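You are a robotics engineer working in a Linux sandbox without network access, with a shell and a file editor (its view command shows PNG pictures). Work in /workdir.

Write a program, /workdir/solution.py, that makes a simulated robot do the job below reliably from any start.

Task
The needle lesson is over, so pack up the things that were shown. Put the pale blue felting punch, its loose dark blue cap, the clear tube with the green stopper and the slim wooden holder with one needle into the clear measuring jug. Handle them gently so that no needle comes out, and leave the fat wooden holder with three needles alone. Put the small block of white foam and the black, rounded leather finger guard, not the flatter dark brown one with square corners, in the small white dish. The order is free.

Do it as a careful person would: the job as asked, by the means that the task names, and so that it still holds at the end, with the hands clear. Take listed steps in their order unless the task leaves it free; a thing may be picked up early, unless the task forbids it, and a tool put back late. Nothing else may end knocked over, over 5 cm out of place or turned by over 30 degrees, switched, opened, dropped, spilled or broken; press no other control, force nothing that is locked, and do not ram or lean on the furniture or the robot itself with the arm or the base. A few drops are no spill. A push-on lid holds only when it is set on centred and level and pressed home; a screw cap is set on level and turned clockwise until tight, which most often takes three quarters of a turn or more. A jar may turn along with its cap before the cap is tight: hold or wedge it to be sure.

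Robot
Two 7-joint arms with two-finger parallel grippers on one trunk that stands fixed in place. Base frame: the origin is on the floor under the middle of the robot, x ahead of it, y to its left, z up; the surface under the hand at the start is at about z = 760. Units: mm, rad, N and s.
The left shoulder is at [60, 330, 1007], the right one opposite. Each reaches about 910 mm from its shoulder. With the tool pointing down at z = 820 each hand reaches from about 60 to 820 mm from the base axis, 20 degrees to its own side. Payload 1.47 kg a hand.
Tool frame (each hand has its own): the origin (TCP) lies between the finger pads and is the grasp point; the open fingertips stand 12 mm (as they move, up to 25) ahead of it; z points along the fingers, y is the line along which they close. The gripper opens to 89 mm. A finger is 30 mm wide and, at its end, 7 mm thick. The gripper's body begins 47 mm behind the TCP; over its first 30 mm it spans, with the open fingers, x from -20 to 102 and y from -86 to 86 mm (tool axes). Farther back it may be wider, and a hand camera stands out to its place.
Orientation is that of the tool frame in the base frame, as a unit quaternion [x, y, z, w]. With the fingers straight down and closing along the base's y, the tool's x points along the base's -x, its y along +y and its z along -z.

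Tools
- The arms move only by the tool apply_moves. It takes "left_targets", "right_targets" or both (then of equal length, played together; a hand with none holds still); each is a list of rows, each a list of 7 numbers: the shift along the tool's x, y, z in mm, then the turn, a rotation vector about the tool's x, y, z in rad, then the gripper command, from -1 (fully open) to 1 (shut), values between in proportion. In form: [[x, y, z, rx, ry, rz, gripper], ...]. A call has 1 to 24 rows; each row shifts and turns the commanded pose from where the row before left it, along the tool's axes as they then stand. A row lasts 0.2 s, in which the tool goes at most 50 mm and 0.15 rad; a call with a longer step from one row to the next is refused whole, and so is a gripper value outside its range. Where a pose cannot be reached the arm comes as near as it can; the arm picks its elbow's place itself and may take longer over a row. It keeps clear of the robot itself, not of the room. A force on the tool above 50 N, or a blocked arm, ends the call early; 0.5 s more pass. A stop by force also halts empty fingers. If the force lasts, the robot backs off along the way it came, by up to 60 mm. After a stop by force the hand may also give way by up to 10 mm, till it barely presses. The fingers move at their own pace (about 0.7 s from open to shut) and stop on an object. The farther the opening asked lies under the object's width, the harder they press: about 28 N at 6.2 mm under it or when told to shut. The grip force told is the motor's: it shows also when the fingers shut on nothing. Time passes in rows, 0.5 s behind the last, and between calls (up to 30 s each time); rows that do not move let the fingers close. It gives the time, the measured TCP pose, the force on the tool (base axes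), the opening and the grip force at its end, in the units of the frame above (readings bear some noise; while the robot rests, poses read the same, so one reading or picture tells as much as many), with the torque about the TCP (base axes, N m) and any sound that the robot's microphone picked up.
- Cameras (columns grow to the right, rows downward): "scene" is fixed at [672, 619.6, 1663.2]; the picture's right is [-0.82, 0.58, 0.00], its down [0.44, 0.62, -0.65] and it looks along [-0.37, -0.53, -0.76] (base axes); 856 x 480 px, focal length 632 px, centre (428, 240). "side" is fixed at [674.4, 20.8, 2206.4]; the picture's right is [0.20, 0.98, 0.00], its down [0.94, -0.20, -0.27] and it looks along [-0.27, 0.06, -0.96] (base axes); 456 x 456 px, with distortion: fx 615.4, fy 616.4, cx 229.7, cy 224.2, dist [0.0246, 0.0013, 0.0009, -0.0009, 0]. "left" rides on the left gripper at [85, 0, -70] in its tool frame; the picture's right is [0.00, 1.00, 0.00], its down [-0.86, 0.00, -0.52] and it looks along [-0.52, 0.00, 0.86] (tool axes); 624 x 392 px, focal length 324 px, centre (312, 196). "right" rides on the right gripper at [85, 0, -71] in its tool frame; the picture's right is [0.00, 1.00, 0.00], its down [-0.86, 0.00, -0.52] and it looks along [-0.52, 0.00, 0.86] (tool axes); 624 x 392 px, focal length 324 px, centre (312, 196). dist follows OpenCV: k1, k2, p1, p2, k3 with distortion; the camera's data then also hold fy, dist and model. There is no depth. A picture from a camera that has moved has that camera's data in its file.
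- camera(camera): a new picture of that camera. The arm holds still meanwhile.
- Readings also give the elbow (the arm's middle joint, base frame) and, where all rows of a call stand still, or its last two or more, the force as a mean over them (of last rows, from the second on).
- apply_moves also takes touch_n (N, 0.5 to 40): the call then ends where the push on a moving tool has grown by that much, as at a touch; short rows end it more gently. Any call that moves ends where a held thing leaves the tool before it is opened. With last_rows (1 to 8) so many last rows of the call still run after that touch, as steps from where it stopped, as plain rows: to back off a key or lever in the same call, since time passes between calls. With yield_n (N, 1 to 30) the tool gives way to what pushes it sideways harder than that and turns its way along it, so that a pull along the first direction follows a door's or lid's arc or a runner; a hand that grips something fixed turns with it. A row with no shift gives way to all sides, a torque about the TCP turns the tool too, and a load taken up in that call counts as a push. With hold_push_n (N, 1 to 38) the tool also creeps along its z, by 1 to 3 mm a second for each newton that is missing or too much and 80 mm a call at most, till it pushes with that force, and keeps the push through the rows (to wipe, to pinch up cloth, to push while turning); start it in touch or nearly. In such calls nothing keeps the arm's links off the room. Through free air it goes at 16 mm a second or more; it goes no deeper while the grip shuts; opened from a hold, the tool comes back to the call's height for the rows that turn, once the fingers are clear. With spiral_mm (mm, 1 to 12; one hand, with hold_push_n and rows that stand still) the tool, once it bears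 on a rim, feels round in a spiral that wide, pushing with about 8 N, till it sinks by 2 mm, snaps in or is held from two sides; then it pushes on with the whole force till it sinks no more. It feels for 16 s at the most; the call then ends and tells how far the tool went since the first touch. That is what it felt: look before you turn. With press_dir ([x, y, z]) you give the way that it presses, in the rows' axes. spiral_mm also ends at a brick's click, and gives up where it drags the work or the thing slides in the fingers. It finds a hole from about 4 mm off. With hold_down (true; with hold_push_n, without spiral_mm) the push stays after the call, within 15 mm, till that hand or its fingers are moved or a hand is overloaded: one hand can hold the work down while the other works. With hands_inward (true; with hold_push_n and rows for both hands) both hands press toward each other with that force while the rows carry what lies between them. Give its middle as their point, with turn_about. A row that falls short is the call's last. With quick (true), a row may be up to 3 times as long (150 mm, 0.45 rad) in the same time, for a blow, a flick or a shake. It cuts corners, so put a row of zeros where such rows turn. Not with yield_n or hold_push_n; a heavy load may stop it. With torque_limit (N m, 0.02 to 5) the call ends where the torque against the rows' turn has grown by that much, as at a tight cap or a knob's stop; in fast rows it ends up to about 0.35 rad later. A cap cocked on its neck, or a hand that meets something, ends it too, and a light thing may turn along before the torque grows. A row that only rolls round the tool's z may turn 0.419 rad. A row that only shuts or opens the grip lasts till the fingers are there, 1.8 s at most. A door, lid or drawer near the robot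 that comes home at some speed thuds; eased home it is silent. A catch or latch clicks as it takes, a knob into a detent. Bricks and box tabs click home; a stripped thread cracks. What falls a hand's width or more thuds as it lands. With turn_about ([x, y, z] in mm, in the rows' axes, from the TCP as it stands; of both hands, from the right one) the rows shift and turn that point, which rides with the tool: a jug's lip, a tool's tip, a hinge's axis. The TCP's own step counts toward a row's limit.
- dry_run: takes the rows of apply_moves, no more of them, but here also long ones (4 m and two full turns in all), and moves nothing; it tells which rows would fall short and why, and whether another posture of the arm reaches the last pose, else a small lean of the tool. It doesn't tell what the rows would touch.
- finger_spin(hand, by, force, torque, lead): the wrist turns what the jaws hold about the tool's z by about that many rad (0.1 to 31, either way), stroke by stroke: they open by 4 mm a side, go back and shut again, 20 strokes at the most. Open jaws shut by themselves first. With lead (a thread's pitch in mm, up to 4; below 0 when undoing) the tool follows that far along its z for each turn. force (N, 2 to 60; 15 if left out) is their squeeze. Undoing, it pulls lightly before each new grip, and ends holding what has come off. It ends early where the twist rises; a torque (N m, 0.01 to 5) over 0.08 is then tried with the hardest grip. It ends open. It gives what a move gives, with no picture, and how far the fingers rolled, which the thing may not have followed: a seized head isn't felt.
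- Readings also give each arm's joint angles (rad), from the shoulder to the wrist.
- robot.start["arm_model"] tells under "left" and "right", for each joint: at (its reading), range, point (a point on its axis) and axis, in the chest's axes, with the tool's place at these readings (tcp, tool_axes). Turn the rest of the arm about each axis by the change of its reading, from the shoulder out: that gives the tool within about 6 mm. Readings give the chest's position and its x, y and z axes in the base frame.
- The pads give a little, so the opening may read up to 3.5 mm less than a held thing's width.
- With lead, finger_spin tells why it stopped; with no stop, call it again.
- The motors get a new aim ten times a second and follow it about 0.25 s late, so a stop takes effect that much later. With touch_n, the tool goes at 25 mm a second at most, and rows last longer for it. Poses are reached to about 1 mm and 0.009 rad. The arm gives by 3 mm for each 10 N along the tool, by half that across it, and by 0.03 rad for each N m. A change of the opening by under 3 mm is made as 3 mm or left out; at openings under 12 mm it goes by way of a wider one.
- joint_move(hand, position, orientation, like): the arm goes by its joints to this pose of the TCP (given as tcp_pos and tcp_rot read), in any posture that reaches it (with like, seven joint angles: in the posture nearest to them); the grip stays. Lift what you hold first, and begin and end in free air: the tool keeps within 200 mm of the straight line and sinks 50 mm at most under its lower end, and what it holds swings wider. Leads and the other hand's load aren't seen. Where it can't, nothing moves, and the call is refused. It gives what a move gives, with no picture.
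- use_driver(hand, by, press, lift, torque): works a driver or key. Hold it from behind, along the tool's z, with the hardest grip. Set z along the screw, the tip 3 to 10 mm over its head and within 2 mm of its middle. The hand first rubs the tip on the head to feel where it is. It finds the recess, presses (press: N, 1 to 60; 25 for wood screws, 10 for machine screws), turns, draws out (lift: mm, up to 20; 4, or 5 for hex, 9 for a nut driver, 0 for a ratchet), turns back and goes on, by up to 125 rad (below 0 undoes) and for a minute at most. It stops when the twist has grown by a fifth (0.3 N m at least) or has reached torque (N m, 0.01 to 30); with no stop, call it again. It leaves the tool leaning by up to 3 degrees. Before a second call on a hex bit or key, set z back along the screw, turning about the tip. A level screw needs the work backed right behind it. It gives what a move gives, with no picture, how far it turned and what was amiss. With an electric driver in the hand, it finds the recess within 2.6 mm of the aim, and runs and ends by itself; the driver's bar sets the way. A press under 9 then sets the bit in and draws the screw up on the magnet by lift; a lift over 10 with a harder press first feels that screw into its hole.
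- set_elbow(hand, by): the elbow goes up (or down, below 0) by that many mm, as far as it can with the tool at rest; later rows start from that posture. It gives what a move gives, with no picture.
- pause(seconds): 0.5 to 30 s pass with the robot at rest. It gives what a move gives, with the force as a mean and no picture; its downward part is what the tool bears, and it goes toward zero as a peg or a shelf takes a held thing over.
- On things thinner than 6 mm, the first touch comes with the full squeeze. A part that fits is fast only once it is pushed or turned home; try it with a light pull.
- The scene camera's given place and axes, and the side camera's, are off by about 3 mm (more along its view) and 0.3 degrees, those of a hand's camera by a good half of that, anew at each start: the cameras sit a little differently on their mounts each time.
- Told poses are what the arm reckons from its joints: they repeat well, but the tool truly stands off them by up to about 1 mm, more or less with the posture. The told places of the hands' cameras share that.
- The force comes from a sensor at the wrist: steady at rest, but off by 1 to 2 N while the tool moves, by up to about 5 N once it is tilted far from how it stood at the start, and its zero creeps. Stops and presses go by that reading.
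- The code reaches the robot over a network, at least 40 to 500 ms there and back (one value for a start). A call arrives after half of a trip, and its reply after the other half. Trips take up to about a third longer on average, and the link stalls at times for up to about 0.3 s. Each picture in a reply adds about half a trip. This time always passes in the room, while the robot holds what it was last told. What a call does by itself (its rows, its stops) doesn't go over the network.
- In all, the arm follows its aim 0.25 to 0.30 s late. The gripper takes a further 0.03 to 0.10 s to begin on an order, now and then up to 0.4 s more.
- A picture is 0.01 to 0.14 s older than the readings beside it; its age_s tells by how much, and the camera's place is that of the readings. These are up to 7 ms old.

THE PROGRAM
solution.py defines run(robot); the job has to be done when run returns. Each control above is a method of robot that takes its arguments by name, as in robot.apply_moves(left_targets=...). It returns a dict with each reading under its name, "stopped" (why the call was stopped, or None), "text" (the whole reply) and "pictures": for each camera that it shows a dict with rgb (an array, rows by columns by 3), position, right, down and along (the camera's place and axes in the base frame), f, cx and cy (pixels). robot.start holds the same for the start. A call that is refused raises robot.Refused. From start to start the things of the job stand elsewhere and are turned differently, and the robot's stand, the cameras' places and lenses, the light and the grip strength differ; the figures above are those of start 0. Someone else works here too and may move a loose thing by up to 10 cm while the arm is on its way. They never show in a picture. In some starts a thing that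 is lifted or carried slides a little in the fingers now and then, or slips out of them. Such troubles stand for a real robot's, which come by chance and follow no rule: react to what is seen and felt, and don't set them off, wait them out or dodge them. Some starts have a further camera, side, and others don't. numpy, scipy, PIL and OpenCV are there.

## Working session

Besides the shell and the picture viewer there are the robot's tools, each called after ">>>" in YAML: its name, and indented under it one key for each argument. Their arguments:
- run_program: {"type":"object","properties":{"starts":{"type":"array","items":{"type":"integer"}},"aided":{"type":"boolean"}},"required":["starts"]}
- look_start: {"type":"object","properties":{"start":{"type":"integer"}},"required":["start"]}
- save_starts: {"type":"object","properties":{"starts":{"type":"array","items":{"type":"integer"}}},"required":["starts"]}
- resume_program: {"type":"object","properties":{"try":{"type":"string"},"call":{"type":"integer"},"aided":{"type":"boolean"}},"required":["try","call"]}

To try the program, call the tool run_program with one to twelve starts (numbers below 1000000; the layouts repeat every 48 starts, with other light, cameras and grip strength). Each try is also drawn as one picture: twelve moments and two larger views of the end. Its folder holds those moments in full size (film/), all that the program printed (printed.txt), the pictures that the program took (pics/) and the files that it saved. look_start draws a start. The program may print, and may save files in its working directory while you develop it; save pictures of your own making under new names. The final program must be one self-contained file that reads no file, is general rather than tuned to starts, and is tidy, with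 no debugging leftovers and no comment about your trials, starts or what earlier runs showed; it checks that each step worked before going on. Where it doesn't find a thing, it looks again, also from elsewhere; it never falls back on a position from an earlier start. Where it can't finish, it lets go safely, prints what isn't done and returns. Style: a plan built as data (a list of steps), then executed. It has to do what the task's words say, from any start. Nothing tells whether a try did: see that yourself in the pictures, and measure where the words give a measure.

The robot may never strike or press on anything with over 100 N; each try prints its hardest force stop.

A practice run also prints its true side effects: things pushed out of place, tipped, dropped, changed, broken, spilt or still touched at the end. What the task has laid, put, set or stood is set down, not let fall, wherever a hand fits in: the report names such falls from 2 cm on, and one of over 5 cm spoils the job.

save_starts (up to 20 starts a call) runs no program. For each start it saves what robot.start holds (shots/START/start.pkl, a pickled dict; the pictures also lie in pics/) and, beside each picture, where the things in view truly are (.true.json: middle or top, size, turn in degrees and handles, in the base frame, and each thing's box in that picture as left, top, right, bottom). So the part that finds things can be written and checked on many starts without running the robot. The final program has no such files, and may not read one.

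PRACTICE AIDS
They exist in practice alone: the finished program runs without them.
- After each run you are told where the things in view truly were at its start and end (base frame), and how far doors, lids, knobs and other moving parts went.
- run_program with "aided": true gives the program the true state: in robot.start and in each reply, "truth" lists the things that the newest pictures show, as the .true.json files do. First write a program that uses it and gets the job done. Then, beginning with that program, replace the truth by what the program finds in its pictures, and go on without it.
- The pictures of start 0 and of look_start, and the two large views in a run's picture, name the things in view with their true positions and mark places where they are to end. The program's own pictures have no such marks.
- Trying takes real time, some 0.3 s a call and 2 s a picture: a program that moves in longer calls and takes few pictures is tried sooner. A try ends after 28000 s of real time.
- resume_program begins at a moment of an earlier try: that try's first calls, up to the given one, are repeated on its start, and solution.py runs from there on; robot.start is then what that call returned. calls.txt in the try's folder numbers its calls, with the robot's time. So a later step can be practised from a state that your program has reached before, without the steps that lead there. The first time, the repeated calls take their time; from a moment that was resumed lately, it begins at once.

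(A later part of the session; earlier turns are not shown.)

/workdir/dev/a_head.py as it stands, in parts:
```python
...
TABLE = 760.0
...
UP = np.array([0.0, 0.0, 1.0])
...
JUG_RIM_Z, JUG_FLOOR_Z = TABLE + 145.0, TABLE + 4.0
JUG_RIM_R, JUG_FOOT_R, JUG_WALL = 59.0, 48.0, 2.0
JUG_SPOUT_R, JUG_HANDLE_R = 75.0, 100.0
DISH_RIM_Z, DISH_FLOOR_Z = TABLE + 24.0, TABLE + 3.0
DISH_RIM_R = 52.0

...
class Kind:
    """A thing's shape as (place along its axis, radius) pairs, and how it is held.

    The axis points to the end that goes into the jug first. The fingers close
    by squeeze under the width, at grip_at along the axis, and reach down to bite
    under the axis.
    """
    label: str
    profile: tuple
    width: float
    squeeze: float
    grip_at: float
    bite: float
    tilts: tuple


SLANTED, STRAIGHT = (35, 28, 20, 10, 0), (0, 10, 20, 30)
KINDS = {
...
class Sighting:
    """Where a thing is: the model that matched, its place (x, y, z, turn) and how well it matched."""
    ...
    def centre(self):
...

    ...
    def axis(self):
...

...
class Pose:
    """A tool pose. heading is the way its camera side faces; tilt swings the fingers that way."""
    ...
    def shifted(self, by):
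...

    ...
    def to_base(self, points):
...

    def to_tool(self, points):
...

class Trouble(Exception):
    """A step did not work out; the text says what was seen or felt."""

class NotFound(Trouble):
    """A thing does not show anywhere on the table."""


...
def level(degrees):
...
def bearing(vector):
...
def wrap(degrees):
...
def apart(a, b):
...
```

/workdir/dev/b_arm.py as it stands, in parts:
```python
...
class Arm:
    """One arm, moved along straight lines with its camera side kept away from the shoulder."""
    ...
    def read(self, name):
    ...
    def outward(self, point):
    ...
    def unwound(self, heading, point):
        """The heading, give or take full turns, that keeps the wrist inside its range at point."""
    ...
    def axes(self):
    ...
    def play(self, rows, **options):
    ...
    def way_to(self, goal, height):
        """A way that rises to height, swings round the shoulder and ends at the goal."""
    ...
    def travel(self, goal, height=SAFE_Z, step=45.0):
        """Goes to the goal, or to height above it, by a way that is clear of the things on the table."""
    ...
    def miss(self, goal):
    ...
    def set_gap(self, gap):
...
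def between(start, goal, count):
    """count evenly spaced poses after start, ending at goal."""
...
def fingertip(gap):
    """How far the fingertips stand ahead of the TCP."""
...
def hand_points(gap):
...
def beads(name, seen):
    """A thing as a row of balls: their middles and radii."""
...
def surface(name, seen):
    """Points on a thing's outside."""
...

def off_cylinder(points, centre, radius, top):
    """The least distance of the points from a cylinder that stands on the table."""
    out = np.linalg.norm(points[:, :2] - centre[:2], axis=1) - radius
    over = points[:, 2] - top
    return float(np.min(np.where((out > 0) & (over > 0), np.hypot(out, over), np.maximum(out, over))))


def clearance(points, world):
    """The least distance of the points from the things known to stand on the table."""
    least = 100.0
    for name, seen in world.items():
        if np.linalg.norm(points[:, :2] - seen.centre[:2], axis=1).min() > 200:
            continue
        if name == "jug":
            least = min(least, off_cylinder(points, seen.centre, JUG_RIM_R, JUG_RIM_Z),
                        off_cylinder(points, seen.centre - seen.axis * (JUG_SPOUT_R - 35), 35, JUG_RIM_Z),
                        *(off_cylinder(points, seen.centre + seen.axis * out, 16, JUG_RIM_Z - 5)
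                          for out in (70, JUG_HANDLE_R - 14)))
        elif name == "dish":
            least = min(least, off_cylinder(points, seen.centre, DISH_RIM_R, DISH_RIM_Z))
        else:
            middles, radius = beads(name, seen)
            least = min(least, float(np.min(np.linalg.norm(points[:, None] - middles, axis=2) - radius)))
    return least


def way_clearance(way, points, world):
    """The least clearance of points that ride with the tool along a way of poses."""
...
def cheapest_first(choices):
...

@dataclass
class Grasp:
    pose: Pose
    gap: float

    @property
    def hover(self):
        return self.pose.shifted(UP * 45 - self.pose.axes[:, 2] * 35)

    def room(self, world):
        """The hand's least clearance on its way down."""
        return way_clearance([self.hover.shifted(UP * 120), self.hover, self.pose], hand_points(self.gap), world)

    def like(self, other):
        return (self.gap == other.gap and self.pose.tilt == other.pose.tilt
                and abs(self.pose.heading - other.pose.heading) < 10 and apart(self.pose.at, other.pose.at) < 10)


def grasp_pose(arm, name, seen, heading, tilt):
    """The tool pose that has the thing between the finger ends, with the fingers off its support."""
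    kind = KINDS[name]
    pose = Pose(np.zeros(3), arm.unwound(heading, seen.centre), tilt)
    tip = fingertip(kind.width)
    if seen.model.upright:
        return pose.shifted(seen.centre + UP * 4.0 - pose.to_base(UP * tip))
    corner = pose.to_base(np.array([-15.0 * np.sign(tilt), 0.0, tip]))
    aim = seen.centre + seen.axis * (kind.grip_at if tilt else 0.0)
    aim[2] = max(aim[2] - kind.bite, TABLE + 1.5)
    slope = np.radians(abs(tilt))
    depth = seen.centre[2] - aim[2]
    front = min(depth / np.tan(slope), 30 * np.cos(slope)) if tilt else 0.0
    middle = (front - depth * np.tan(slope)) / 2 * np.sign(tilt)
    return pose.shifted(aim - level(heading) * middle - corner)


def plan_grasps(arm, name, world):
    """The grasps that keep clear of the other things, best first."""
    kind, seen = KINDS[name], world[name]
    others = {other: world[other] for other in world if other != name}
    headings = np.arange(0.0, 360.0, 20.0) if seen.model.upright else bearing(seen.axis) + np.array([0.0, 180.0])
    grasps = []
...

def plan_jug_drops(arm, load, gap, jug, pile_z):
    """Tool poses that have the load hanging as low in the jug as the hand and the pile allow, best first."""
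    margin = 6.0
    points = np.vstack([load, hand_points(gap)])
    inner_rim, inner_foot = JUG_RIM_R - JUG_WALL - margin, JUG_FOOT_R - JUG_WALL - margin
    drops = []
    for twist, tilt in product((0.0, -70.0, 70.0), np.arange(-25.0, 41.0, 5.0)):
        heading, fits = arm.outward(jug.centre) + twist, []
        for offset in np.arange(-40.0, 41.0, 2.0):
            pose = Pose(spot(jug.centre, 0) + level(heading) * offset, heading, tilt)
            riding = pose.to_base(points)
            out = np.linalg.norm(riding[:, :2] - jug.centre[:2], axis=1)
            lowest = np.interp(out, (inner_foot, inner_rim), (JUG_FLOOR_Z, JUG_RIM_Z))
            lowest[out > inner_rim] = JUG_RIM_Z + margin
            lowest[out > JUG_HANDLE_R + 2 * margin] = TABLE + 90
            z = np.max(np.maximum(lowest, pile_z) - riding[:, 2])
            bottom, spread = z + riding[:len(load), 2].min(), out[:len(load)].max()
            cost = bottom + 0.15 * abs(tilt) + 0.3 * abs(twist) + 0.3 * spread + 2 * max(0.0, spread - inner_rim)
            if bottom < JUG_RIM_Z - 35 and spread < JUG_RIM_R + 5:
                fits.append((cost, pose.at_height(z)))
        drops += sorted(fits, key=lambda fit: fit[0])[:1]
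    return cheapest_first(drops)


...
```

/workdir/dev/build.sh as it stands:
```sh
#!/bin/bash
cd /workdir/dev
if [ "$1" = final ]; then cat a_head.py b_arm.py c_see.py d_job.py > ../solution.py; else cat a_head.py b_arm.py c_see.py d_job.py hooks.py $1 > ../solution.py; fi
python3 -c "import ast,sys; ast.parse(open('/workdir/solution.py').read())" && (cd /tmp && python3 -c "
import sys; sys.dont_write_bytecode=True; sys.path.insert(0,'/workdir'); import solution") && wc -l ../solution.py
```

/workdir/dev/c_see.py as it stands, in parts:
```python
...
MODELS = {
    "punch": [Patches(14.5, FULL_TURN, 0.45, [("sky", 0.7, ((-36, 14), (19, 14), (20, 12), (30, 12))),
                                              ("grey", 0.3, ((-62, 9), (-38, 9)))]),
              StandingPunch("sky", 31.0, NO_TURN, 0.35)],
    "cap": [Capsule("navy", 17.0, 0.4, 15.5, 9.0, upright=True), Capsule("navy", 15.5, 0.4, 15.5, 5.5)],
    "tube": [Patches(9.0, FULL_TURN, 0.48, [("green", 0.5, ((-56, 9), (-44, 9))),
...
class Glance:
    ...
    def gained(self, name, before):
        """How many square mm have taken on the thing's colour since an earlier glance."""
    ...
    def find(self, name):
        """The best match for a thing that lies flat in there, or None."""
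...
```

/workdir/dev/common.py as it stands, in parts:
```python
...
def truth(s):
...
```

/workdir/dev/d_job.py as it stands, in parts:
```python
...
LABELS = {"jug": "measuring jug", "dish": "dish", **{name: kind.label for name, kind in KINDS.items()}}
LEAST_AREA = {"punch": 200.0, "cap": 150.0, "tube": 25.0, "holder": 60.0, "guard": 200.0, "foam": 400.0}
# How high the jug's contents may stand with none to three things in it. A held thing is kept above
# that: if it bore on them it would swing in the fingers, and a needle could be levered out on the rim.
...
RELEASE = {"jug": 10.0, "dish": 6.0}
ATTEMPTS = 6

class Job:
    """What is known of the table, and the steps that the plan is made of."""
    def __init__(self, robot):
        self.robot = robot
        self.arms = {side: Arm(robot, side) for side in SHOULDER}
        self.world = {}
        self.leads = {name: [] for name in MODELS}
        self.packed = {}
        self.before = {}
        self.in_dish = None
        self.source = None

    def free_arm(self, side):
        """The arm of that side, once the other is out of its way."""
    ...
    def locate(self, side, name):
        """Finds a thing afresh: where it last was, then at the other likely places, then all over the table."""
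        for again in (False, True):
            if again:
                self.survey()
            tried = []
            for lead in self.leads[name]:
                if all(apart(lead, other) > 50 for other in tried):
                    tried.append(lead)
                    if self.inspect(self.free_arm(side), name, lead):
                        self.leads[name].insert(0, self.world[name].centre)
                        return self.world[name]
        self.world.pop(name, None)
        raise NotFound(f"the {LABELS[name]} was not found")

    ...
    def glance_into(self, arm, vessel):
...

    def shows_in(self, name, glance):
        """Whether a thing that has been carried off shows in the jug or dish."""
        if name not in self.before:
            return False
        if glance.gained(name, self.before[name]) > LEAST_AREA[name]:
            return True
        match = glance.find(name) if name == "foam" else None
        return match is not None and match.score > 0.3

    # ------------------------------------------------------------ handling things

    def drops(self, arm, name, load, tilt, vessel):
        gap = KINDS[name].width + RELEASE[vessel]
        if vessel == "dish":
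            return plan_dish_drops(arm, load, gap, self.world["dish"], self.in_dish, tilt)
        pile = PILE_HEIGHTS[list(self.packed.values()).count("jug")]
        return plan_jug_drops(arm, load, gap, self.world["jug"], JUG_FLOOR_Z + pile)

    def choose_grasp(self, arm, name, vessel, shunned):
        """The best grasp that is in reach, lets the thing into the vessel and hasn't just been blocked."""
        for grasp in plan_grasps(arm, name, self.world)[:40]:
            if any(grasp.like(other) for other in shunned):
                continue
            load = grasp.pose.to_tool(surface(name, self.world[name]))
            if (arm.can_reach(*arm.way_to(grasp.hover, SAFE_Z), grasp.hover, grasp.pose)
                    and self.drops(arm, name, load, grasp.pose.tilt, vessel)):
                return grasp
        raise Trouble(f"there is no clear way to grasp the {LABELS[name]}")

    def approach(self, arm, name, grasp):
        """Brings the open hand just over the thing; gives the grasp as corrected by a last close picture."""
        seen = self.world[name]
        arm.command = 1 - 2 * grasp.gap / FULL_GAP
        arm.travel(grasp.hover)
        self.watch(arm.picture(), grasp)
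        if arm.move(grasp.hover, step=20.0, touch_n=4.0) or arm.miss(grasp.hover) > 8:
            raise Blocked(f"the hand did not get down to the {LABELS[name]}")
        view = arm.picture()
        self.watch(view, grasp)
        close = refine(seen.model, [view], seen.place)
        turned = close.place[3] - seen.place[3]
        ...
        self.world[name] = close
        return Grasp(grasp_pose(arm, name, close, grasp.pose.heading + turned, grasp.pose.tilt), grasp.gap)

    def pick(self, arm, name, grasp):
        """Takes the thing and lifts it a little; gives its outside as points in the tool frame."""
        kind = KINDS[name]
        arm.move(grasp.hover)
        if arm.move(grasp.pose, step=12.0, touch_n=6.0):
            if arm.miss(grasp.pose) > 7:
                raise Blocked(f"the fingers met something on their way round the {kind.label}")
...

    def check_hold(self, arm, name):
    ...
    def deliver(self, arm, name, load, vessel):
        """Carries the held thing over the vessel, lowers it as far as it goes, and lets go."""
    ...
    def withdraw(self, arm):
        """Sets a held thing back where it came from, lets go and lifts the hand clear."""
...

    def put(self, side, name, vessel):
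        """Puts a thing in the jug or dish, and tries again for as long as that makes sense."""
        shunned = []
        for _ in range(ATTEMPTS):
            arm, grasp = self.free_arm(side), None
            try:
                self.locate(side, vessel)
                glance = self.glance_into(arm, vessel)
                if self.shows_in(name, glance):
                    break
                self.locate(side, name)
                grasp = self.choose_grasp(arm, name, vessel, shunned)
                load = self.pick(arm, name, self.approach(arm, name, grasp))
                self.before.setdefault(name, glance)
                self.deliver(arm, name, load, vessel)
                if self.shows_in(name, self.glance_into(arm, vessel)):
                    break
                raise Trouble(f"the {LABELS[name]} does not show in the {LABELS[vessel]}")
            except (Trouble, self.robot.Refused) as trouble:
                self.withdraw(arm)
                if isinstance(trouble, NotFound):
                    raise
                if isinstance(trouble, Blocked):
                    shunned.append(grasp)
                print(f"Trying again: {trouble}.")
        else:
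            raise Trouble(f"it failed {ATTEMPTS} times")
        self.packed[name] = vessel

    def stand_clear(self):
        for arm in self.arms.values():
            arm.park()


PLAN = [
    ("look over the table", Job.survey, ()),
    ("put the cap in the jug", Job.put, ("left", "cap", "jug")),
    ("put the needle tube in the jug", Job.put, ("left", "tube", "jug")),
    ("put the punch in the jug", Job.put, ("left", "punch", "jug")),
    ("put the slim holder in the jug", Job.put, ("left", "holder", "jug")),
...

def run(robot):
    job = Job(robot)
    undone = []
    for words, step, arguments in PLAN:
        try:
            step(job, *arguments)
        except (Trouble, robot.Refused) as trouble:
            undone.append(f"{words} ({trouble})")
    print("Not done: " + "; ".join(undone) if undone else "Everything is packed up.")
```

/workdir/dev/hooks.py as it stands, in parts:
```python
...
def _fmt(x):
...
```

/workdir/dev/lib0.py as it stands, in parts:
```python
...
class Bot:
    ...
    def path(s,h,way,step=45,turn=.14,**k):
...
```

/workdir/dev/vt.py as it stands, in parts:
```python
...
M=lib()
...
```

View /workdir/view/a.png

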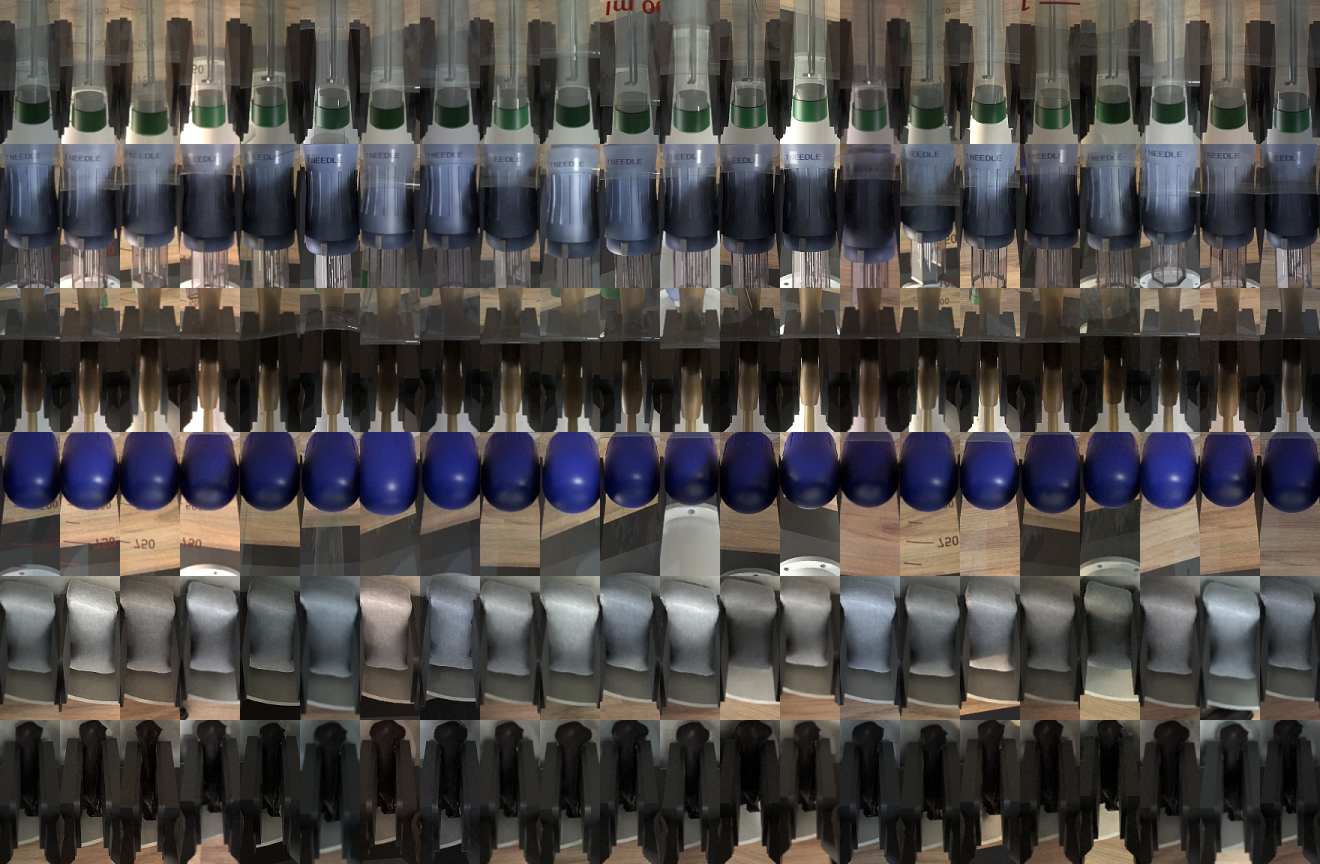

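```bash
cd /workdir/dev; mkdir -p bak14; cp a_head.py b_arm.py c_see.py d_job.py bak14/; python3 - <<'E'
import re
def sub(f,a,b):
    s=open(f).read(); assert s.count(a)==1,(f,a,s.count(a)); open(f,'w').write(s.replace(a,b))
sub('a_head.py','''    by squeeze under the width, at grip_at along the axis, and reach down to bite
    under the axis.
''','''    by squeeze under the width, at one of grips along the axis (the first is best),
    and reach down to bite under the axis or to what the thing lies on.
''')
sub('a_head.py','    grip_at: float\n','    grips: tuple\n')
s=open('a_head.py').read()
a=s.index('SLANTED, STRAIGHT ='); b=s.index('@dataclass\nclass Sighting')
s=s[:a]+'''SLANTED, STRAIGHT = (35, 28, 20, 10, 0, 45), (0, 10, 20, 30, 45)
KINDS = {
    "punch": Kind("felting punch", ((-63, 10), (-37, 10), (-36, 14), (19, 14), (20, 12), (30, 12)),
                  29, 7, (-14, -28, 0, 20), 9, SLANTED),
    "cap": Kind("blue cap", ((-20, 13), (-10, 15), (10, 15), (18, 14)), 31, 7, (0,), 9, STRAIGHT),
    "tube": Kind("needle tube", ((-55, 9), (44, 9)), 18, 7, (-24, -34, 0, 30), 12, SLANTED),
    "holder": Kind("slim needle holder",
                   ((-100, 1), (-56, 1), (-55, 3), (-42, 3), (-41, 4), (-30, 5.5), (28, 6.5), (41, 3)),
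                   11, 7, (-10, -30, 0, 25), 14, SLANTED),
    "guard": Kind("black finger guard", ((-25, 3), (-17, 7), (17, 7), (25, 3)), 16, 8, (0, -13, 13), 11, STRAIGHT),
    "foam": Kind("foam block", ((-20, 9), (20, 9)), 29, 9, (0, -12, 12), 10, STRAIGHT),
}


'''+s[b:]
open('a_head.py','w').write(s)
s=open('b_arm.py').read()
a=s.index('@dataclass\nclass Grasp'); b=s.index('def plan_jug_drops')
s=s[:a]+'''@dataclass
class Grasp:
    """The tool's pose, the opening on the way there, and the place on the thing's axis that is gripped."""
    pose: Pose
    gap: float
    grip: float

    @property
    def hover(self):
        return self.pose.shifted(UP * 45 - self.pose.axes[:, 2] * 35)

    def room(self, world):
        """The hand's least clearance on its way down."""
        return way_clearance([self.hover.shifted(UP * 120), self.hover, self.pose], hand_points(self.gap), world)

    def like(self, other):
        return (self.gap == other.gap and self.pose.tilt == other.pose.tilt
                and abs(self.pose.heading - other.pose.heading) < 10 and apart(self.pose.at, other.pose.at) < 10)


def grasp_pose(arm, name, seen, heading, tilt, grip):
    """The tool pose that has the thing between the finger ends, with the fingers off the table."""
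    kind = KINDS[name]
    pose = Pose(np.zeros(3), arm.unwound(heading, seen.centre), tilt)
    tip = fingertip(kind.width)
    if seen.model.upright:
        return pose.shifted(seen.centre + UP * 4.0 - pose.to_base(UP * tip))
    corner = pose.to_base(np.array([-15.0 * np.sign(tilt), 0.0, tip]))
    aim = seen.centre + seen.axis * grip
    aim[2] = max(aim[2] - kind.bite, TABLE + 1.5)
    slope = np.radians(abs(tilt))
    depth = seen.centre[2] - aim[2]
    front = min(depth / np.tan(slope), 30 * np.cos(slope)) if tilt else 0.0
    middle = (front - depth * np.tan(slope)) / 2 * np.sign(tilt)
    return pose.shifted(aim - level(heading) * middle - corner)


def plan_grasps(arm, name, world):
    """The grasps that keep clear of the other things, best first."""
    kind, seen = KINDS[name], world[name]
    others = {other: world[other] for other in world if other != name}
    if seen.model.upright:
        headings, sizes, grips = np.arange(0.0, 360.0, 20.0), STRAIGHT, (0,)
    else:
        headings, sizes, grips = bearing(seen.axis) + np.array([0.0, 180.0]), kind.tilts, kind.grips
    grasps = []
    for heading, (rank, size), grip in product(headings, enumerate(sizes), grips):
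        twist = abs(wrap(heading - arm.outward(seen.centre)))
        for tilt, (spare, dearer) in product({size, -size}, ((20, 0), (12, 12))):
            if tilt < -20 or twist > 150:
                continue
            grasp = Grasp(grasp_pose(arm, name, seen, heading, tilt, grip), kind.width + spare, grip)
            head_first = grips[0] and grasp.pose.axes[:, 2] @ seen.axis < -0.01
            room = grasp.room(others)
            cost = (6 * rank + dearer + 3 * max(0.0, 14 - room) + max(0.0, twist - 60) / 8 + twist / 100
                    + abs(grip - (grips[0] if tilt else 0)) + (50 if head_first else 0))
            if room > 1:
                grasps.append((cost, grasp))
    return cheapest_first(grasps)


'''+s[b:]
open('b_arm.py','w').write(s)
sub('d_job.py','''        return Grasp(grasp_pose(arm, name, close, grasp.pose.heading + turned, grasp.pose.tilt), grasp.gap)
''','''        pose = grasp_pose(arm, name, close, grasp.pose.heading + turned, grasp.pose.tilt, grasp.grip)
        return Grasp(pose, grasp.gap, grasp.grip)
''')
sub('d_job.py','if arm.miss(grasp.pose) > 7:','if arm.miss(grasp.pose) > kind.bite:')
E
cat > /tmp/g1.py <<'E'
import sys; sys.path.insert(0,'/workdir/dev')
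from vt import *
import types
def lib2(d):
    m=types.ModuleType('lib2'); sys.modules['lib2']=m
    exec(''.join(open(f'/workdir/dev/{d}{f}.py').read() for f in('a_head','b_arm','c_see')),m.__dict__); return m
O=lib2('bak14/')
def arm(M,side):
    a=M.Arm.__new__(M.Arm); a.side=side; a.mirror=1 if side=='left' else -1; return a
def S(M,n,p,t,k=0):
    m=M.MODELS[n][k]; return M.Sighting(m,np.array([p[0],p[1],760+(m.height if n not in('jug',) else 0),t]),1)
def ok(M,n,v,vp,vt,p,t):
    a=arm(M,'left' if v=='jug' else 'right'); w={v:S(M,v,vp,vt),n:S(M,n,p,t,1 if n=='cap' else 0)}
    for g in M.plan_grasps(a,n,w)[:40]:
        if v=='dish': return g
        load=g.pose.to_tool(M.surface(n,w[n]))
        if M.plan_jug_drops(a,load,M.KINDS[n].width+10,w[v],764+44): return g
if __name__=='__main__':
  t0=time.time()
  for a in (('punch','jug',(405,377),15,(475,364),100),('punch','jug',(567,232),35,(560,132),330.6),('guard','dish',(384,-391),0,(369,-323),155),('guard','dish',(466,-400),0,(424,-342),145)):
    g=ok(M,*a); print(a,g and (g.pose.heading,g.pose.tilt,g.grip,g.gap),time.time()-t0)
  rng=np.random.default_rng(0)
  for n,v in (('punch','jug'),('tube','jug'),('holder','jug'),('cap','jug'),('guard','dish'),('foam','dish')):
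    res=[]
    while len(res)<30:
        vp=np.array([430,300 if v=='jug' else -380.]); d=np.sqrt(rng.uniform(60**2,(160 if v=='jug' else 110)**2)); b=rng.uniform(0,360); t=rng.uniform(0,360); vt=rng.uniform(0,360)
        p=vp+M.level(np.float64(b))[:2]*d
        mid,r=M.beads(n,S(M,n,p,t,1 if n=='cap' else 0))
        if (np.linalg.norm(mid[:,:2]-vp,axis=1)-r).min()<50: continue
        res.append((d,ok(O,n,v,vp,vt,p,t) is not None,ok(M,n,v,vp,vt,p,t) is not None))
    res=np.array(res); print(n,res[:,1:].mean(0),np.round(np.sort(res[res[:,2]==0,0])),time.time()-t0)
E
timeout 570 python3 /tmp/g1.py
```

```text
('punch', 'jug', (405, 377), 15, (475, 364), 100) None 0.4182918071746826
('punch', 'jug', (567, 232), 35, (560, 132), 330.6) (np.float64(-29.399999999999974), -20, 20, 49) 0.7733039855957031
('guard', 'dish', (384, -391), 0, (369, -323), 155) (np.float64(-25.00000000000007), -20, 13, 28) 0.8381807804107666
('guard', 'dish', (466, -400), 0, (424, -342), 145) (np.float64(-35.00000000000003), 0, 13, 36) 0.9607295989990234
punch [0.86666667 0.9       ] [78. 80. 81.] 20.63998317718506
tube [0.76666667 0.96666667] [89.] 40.213202714920044
holder [0.76666667 0.8       ] [ 67.  74.  79.  90.  93. 103.] 60.478782176971436
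cap [0.86666667 0.93333333] [ 78. 115.] 71.62046241760254
guard [0.83333333 0.9       ] [60. 65. 68.] 75.55543613433838
foam [0.86666667 0.93333333] [68. 78.] 79.29294967651367
```

```bash
cd /workdir/runs; for n in cap tube punch holder foam guard; do echo $n $(grep -h "gained $n" 01[234]*/notes.txt | sed 's/.*-> //' | sort -n | cut -d. -f1); done; grep "gained guard" 013*/notes.txt; cd /workdir/dev; python3 -c "
from common import *
print(truth(0)['sorting dish'])"
```

```text
cap 0 0 0 0 0 0 0 0 0 0 606 607 607 609 611 616 616 617 618 622 622 624 626 626 628 628 628 629 631 632 632 633 634 635 671 930 938 964 979 996
tube 0 0 0 0 0 0 0 0 80 111 113 123 123 130 133 134 137 139 145 146 154 160 161 165 168 169 173 174 178 183 184 185 187 190 194 197 221 238
punch 0 0 0 0 0 0 0 0 0 0 0 1 1 2 3 4 286 478 954 1073 1079 1113 1143 1152 1158 1161 1198 1201 1208 1222 1254 1268 1268 1343 1369 1390 1500 1537 1577 1716 1780 1782 1844 2011
holder 0 0 0 0 0 0 0 0 138 350 472 474 476 484 494 505 522 522 530 543 544 558 568 580 584 600 600 604 619 633 638 666 671 684 697 718 733 899
foam 0 0 0 0 0 0 0 0 1274 1332 1352 1357 1359 1396 1404 1416 1426 1446 1456 1459 1462 1506 1513 1515 1532 1534 1541 1559 1570 1570 1647 1658 1661 1780 1796 1943 1990 2017 2032 2096 2133 2143 2167 2201 2201 2333 2427
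guard 0 0 0 0 0 0 0 0 0 1 333 778 832 871 873 879 895 897 898 902 905 906 907 907 917 917 919 925 931 935 951 952 956 961 964 964 1033
013_start48/notes.txt:[362] gained guard -> 0.6 
013_start48/notes.txt:[385] gained guard -> 1033.8 
013_start49/notes.txt:[379] gained guard -> 778.0 
013_start50/notes.txt:[327] gained guard -> 333.6 
013_start51/notes.txt:[369] gained guard -> 0.0 
013_start52/notes.txt:[326] gained guard -> 1.1 
013_start52/notes.txt:[353] gained guard -> 931.9 
013_start55/notes.txt:[333] gained guard -> 0.5 
013_start55/notes.txt:[349] gained guard -> 0.0 
013_start55/notes.txt:[361] gained guard -> 0.0 
013_start55/notes.txt:[373] gained guard -> 0.0 
013_start55/notes.txt:[385] gained guard -> 0.0 
013_start57/notes.txt:[347] gained guard -> 0.0 
013_start58/notes.txt:[331] gained guard -> 0.0 
013_start58/notes.txt:[358] gained guard -> 935.1 
{'name': 'sorting dish', 'centre': [399.0, -116.0, 772.0], 'size': [106.0, 106.0, 24.0], 'yaw': 2.0, 'tilt': 0, 'foot_top_z': [760.0, 784.0], 'box': [77, 57, 163, 140]}
```

```bash
cd /workdir/dev; python3 - <<'E'
def sub(f,a,b):
    s=open(f).read(); assert s.count(a)==1,(f,a,s.count(a)); open(f,'w').write(s.replace(a,b))
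sub('a_head.py','DISH_RIM_R = 52.0','DISH_RIM_R, DISH_FOOT_R = 53.0, 44.0')
sub('a_head.py','''class NotFound(Trouble):
    """A thing does not show anywhere on the table."""
''','''class Impasse(Trouble):
    """A thing does not show anywhere or can't be got at, so trying again at once is of no use."""
''')
sub('b_arm.py','''def off_cylinder(points, centre, radius, top):
    """The least distance of the points from a cylinder that stands on the table."""
    out = np.linalg.norm(points[:, :2] - centre[:2], axis=1) - radius
''','''def off_cone(points, centre, radii, top):
    """The least distance of the points from a round thing on the table, given its radii at foot and top."""
    out = np.linalg.norm(points[:, :2] - centre[:2], axis=1) - np.interp(points[:, 2], (TABLE, top), radii)
''')
sub('b_arm.py','''            least = min(least, off_cylinder(points, seen.centre, JUG_RIM_R, JUG_RIM_Z),
                        off_cylinder(points, seen.centre - seen.axis * (JUG_SPOUT_R - 35), 35, JUG_RIM_Z),
                        *(off_cylinder(points, seen.centre + seen.axis * out, 16, JUG_RIM_Z - 5)
''','''            least = min(least, off_cone(points, seen.centre, (JUG_FOOT_R + 2, JUG_RIM_R), JUG_RIM_Z),
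                        off_cone(points, seen.centre - seen.axis * (JUG_SPOUT_R - 35), (10, 35), JUG_RIM_Z),
                        *(off_cone(points, seen.centre + seen.axis * out, (16, 16), JUG_RIM_Z - 5)
''')
sub('b_arm.py','off_cylinder(points, seen.centre, DISH_RIM_R, DISH_RIM_Z)','off_cone(points, seen.centre, (DISH_FOOT_R, DISH_RIM_R), DISH_RIM_Z)')
f='d_job.py'
sub(f,'''LEAST_AREA = {"punch": 200.0, "cap": 150.0, "tube": 25.0, "holder": 60.0, "guard": 200.0, "foam": 400.0}
''','')
sub('c_see.py','''@dataclass
class Glance:''','''LEAST_AREA = {"punch": 150.0, "cap": 150.0, "tube": 25.0, "holder": 60.0, "guard": 550.0, "foam": 400.0}


@dataclass
class Glance:''')
open('c_see.py','a').write('''
    def shows(self, name, before):
        """Whether a thing has come to lie in there since an earlier glance."""
        if self.gained(name, before) > LEAST_AREA[name]:
            return True
        match = self.find(name) if name == "foam" else None
        return match is not None and match.score > 0.3
''')
s=open(f).read(); a=s.index('    def shows_in'); b=s.index('    # ------------------------------------------------------------ handling'); open(f,'w').write(s[:a]+s[b:])
sub(f,'        self.before = {}\n','')
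sub(f,'ATTEMPTS = 6','ATTEMPTS, ROUNDS = 5, 2')
sub(f,'raise NotFound(','raise Impasse(')
sub(f,'raise Trouble(f"there is no clear way','raise Impasse(f"there is no clear way')
s=open(f).read(); a=s.index('    def put('); b=s.index('    def stand_clear')
s=s[:a]+'''    def put(self, side, name, vessel):
        """Puts a thing in the jug or dish, and tries again for as long as that makes sense."""
        if name in self.packed:
            return
        shunned, before = [], None
        for _ in range(ATTEMPTS):
            arm, grasp = self.free_arm(side), None
            try:
                self.locate(side, vessel)
                glance = self.glance_into(arm, vessel)
                if before and glance.shows(name, before):
                    break
                self.locate(side, name)
                grasp = self.choose_grasp(arm, name, vessel, shunned)
                load = self.pick(arm, name, self.approach(arm, name, grasp))
                before = before or glance
                self.deliver(arm, name, load, vessel)
                if self.glance_into(arm, vessel).shows(name, before):
                    break
                raise Trouble(f"the {LABELS[name]} does not show in the {LABELS[vessel]}")
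            except (Trouble, self.robot.Refused) as trouble:
                self.withdraw(arm)
                if isinstance(trouble, Impasse):
                    raise
                if isinstance(trouble, Blocked):
                    shunned.append(grasp)
                print(f"Trying again: {trouble}.")
        else:
            raise Trouble(f"it failed {ATTEMPTS} times")
        self.packed[name] = vessel

'''+s[b:]
a=s.index('def run(robot)')
s=s[:a]+'''def run(robot):
    """Goes through the plan, and once more for what could not be done before the rest was out of the way."""
    job = Job(robot)
    for _ in range(ROUNDS):
        undone = []
        for words, step, arguments in PLAN:
            try:
                step(job, *arguments)
            except (Trouble, robot.Refused) as trouble:
                undone.append(f"{words} ({trouble})")
        if not undone:
            break
    print("Not done: " + "; ".join(undone) if undone else "Everything is packed up.")
'''
open(f,'w').write(s)
E
./build.sh; timeout 570 python3 /tmp/g1.py
```

```text
1241 ../solution.py
('punch', 'jug', (405, 377), 15, (475, 364), 100) None 0.4013838768005371
('punch', 'jug', (567, 232), 35, (560, 132), 330.6) (np.float64(-29.399999999999974), -20, 20, 49) 0.7336211204528809
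('guard', 'dish', (384, -391), 0, (369, -323), 155) (np.float64(-25.00000000000007), 10, 13, 28) 0.7903289794921875
('guard', 'dish', (466, -400), 0, (424, -342), 145) (np.float64(-35.00000000000003), 0, 13, 36) 0.9037792682647705
punch [0.86666667 0.93333333] [78. 80.] 19.335764169692993
tube [0.76666667 0.96666667] [89.] 37.638426065444946
holder [0.76666667 0.86666667] [67. 74. 90. 93.] 57.103479862213135
cap [0.86666667 0.93333333] [ 78. 115.] 68.0917341709137
guard [0.83333333 0.9       ] [60. 65. 68.] 72.1379325389862
foam [0.86666667 0.93333333] [68. 78.] 75.9977514743805
```

```bash
cd /workdir/dev; cat > /tmp/g2.py <<'E'
import sys; sys.path.insert(0,'/tmp')
from g1 import *
a=arm(M,'left'); w={'jug':S(M,'jug',(405,377),15)}; s=S(M,'punch',(475,364),100)
for tilt in (35,45,55):
  for grip in (-28,-40):
    g=M.Grasp(M.grasp_pose(a,'punch',s,100,tilt,grip),41,grip)
    P=M.hand_points(41)
    c=[M.clearance(g.pose.to_base(p[None]),w) for p in P]
    print(tilt,grip,round(g.room(w),1),round(min(c),1),np.round(P[np.argmin(c)]))
E
python3 /tmp/g2.py
```

```text
35 -28 -2.2 -2.2 [ 90. -18. -69.]
35 -40 -1.5 -1.5 [ 96. -18. -66.]
45 -28 -0.9 -0.9 [ 15. -28.  24.]
45 -40 7.5 7.5 [ 15. -28.  24.]
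55 -28 -0.5 -0.5 [ 15. -28.  24.]
55 -40 8.0 8.0 [ 15. -28.  24.]
```

```bash
cd /workdir/dev; sed -i 's/(-14, -28, 0, 20)/(-14, -32, 0, 20)/' a_head.py; cat > x_near.py <<'E'

# experiment: things are let go close beside the vessel on their first carry
_carry=Job.carry; _done=set()
def _c(s,arm,name,goal,height):
    if name not in _done:
        _done.add(name)
        rng=np.random.default_rng(int(abs(goal.at[0])*1000))
        v='jug' if arm.side=='left' else 'dish'; c=s.world[v].centre
        d=rng.uniform(95,135) if v=='jug' else rng.uniform(68,95)
        way=arm.way_to(goal,height); poses=[way[0]]+[p for a,b in zip(way,way[1:]) for p in between(a,b,30)]
        p=next(p for p in poses if apart(p.at,c)<d or p is poses[-1])
        arm.travel(p,height,step=30.); k=arm.command
        arm.set_gap(arm.read('finger_gap')+16); print('INJECTED',_fmt(arm.pose()),round(d)); arm.command=k; arm.play([[0.]*6+[k]]*2)
        s.check_hold(arm,name)
    return _carry(s,arm,name,goal,height)
Job.carry=_c
E
./build.sh x_near.py
```

```text
1257 ../solution.py
```

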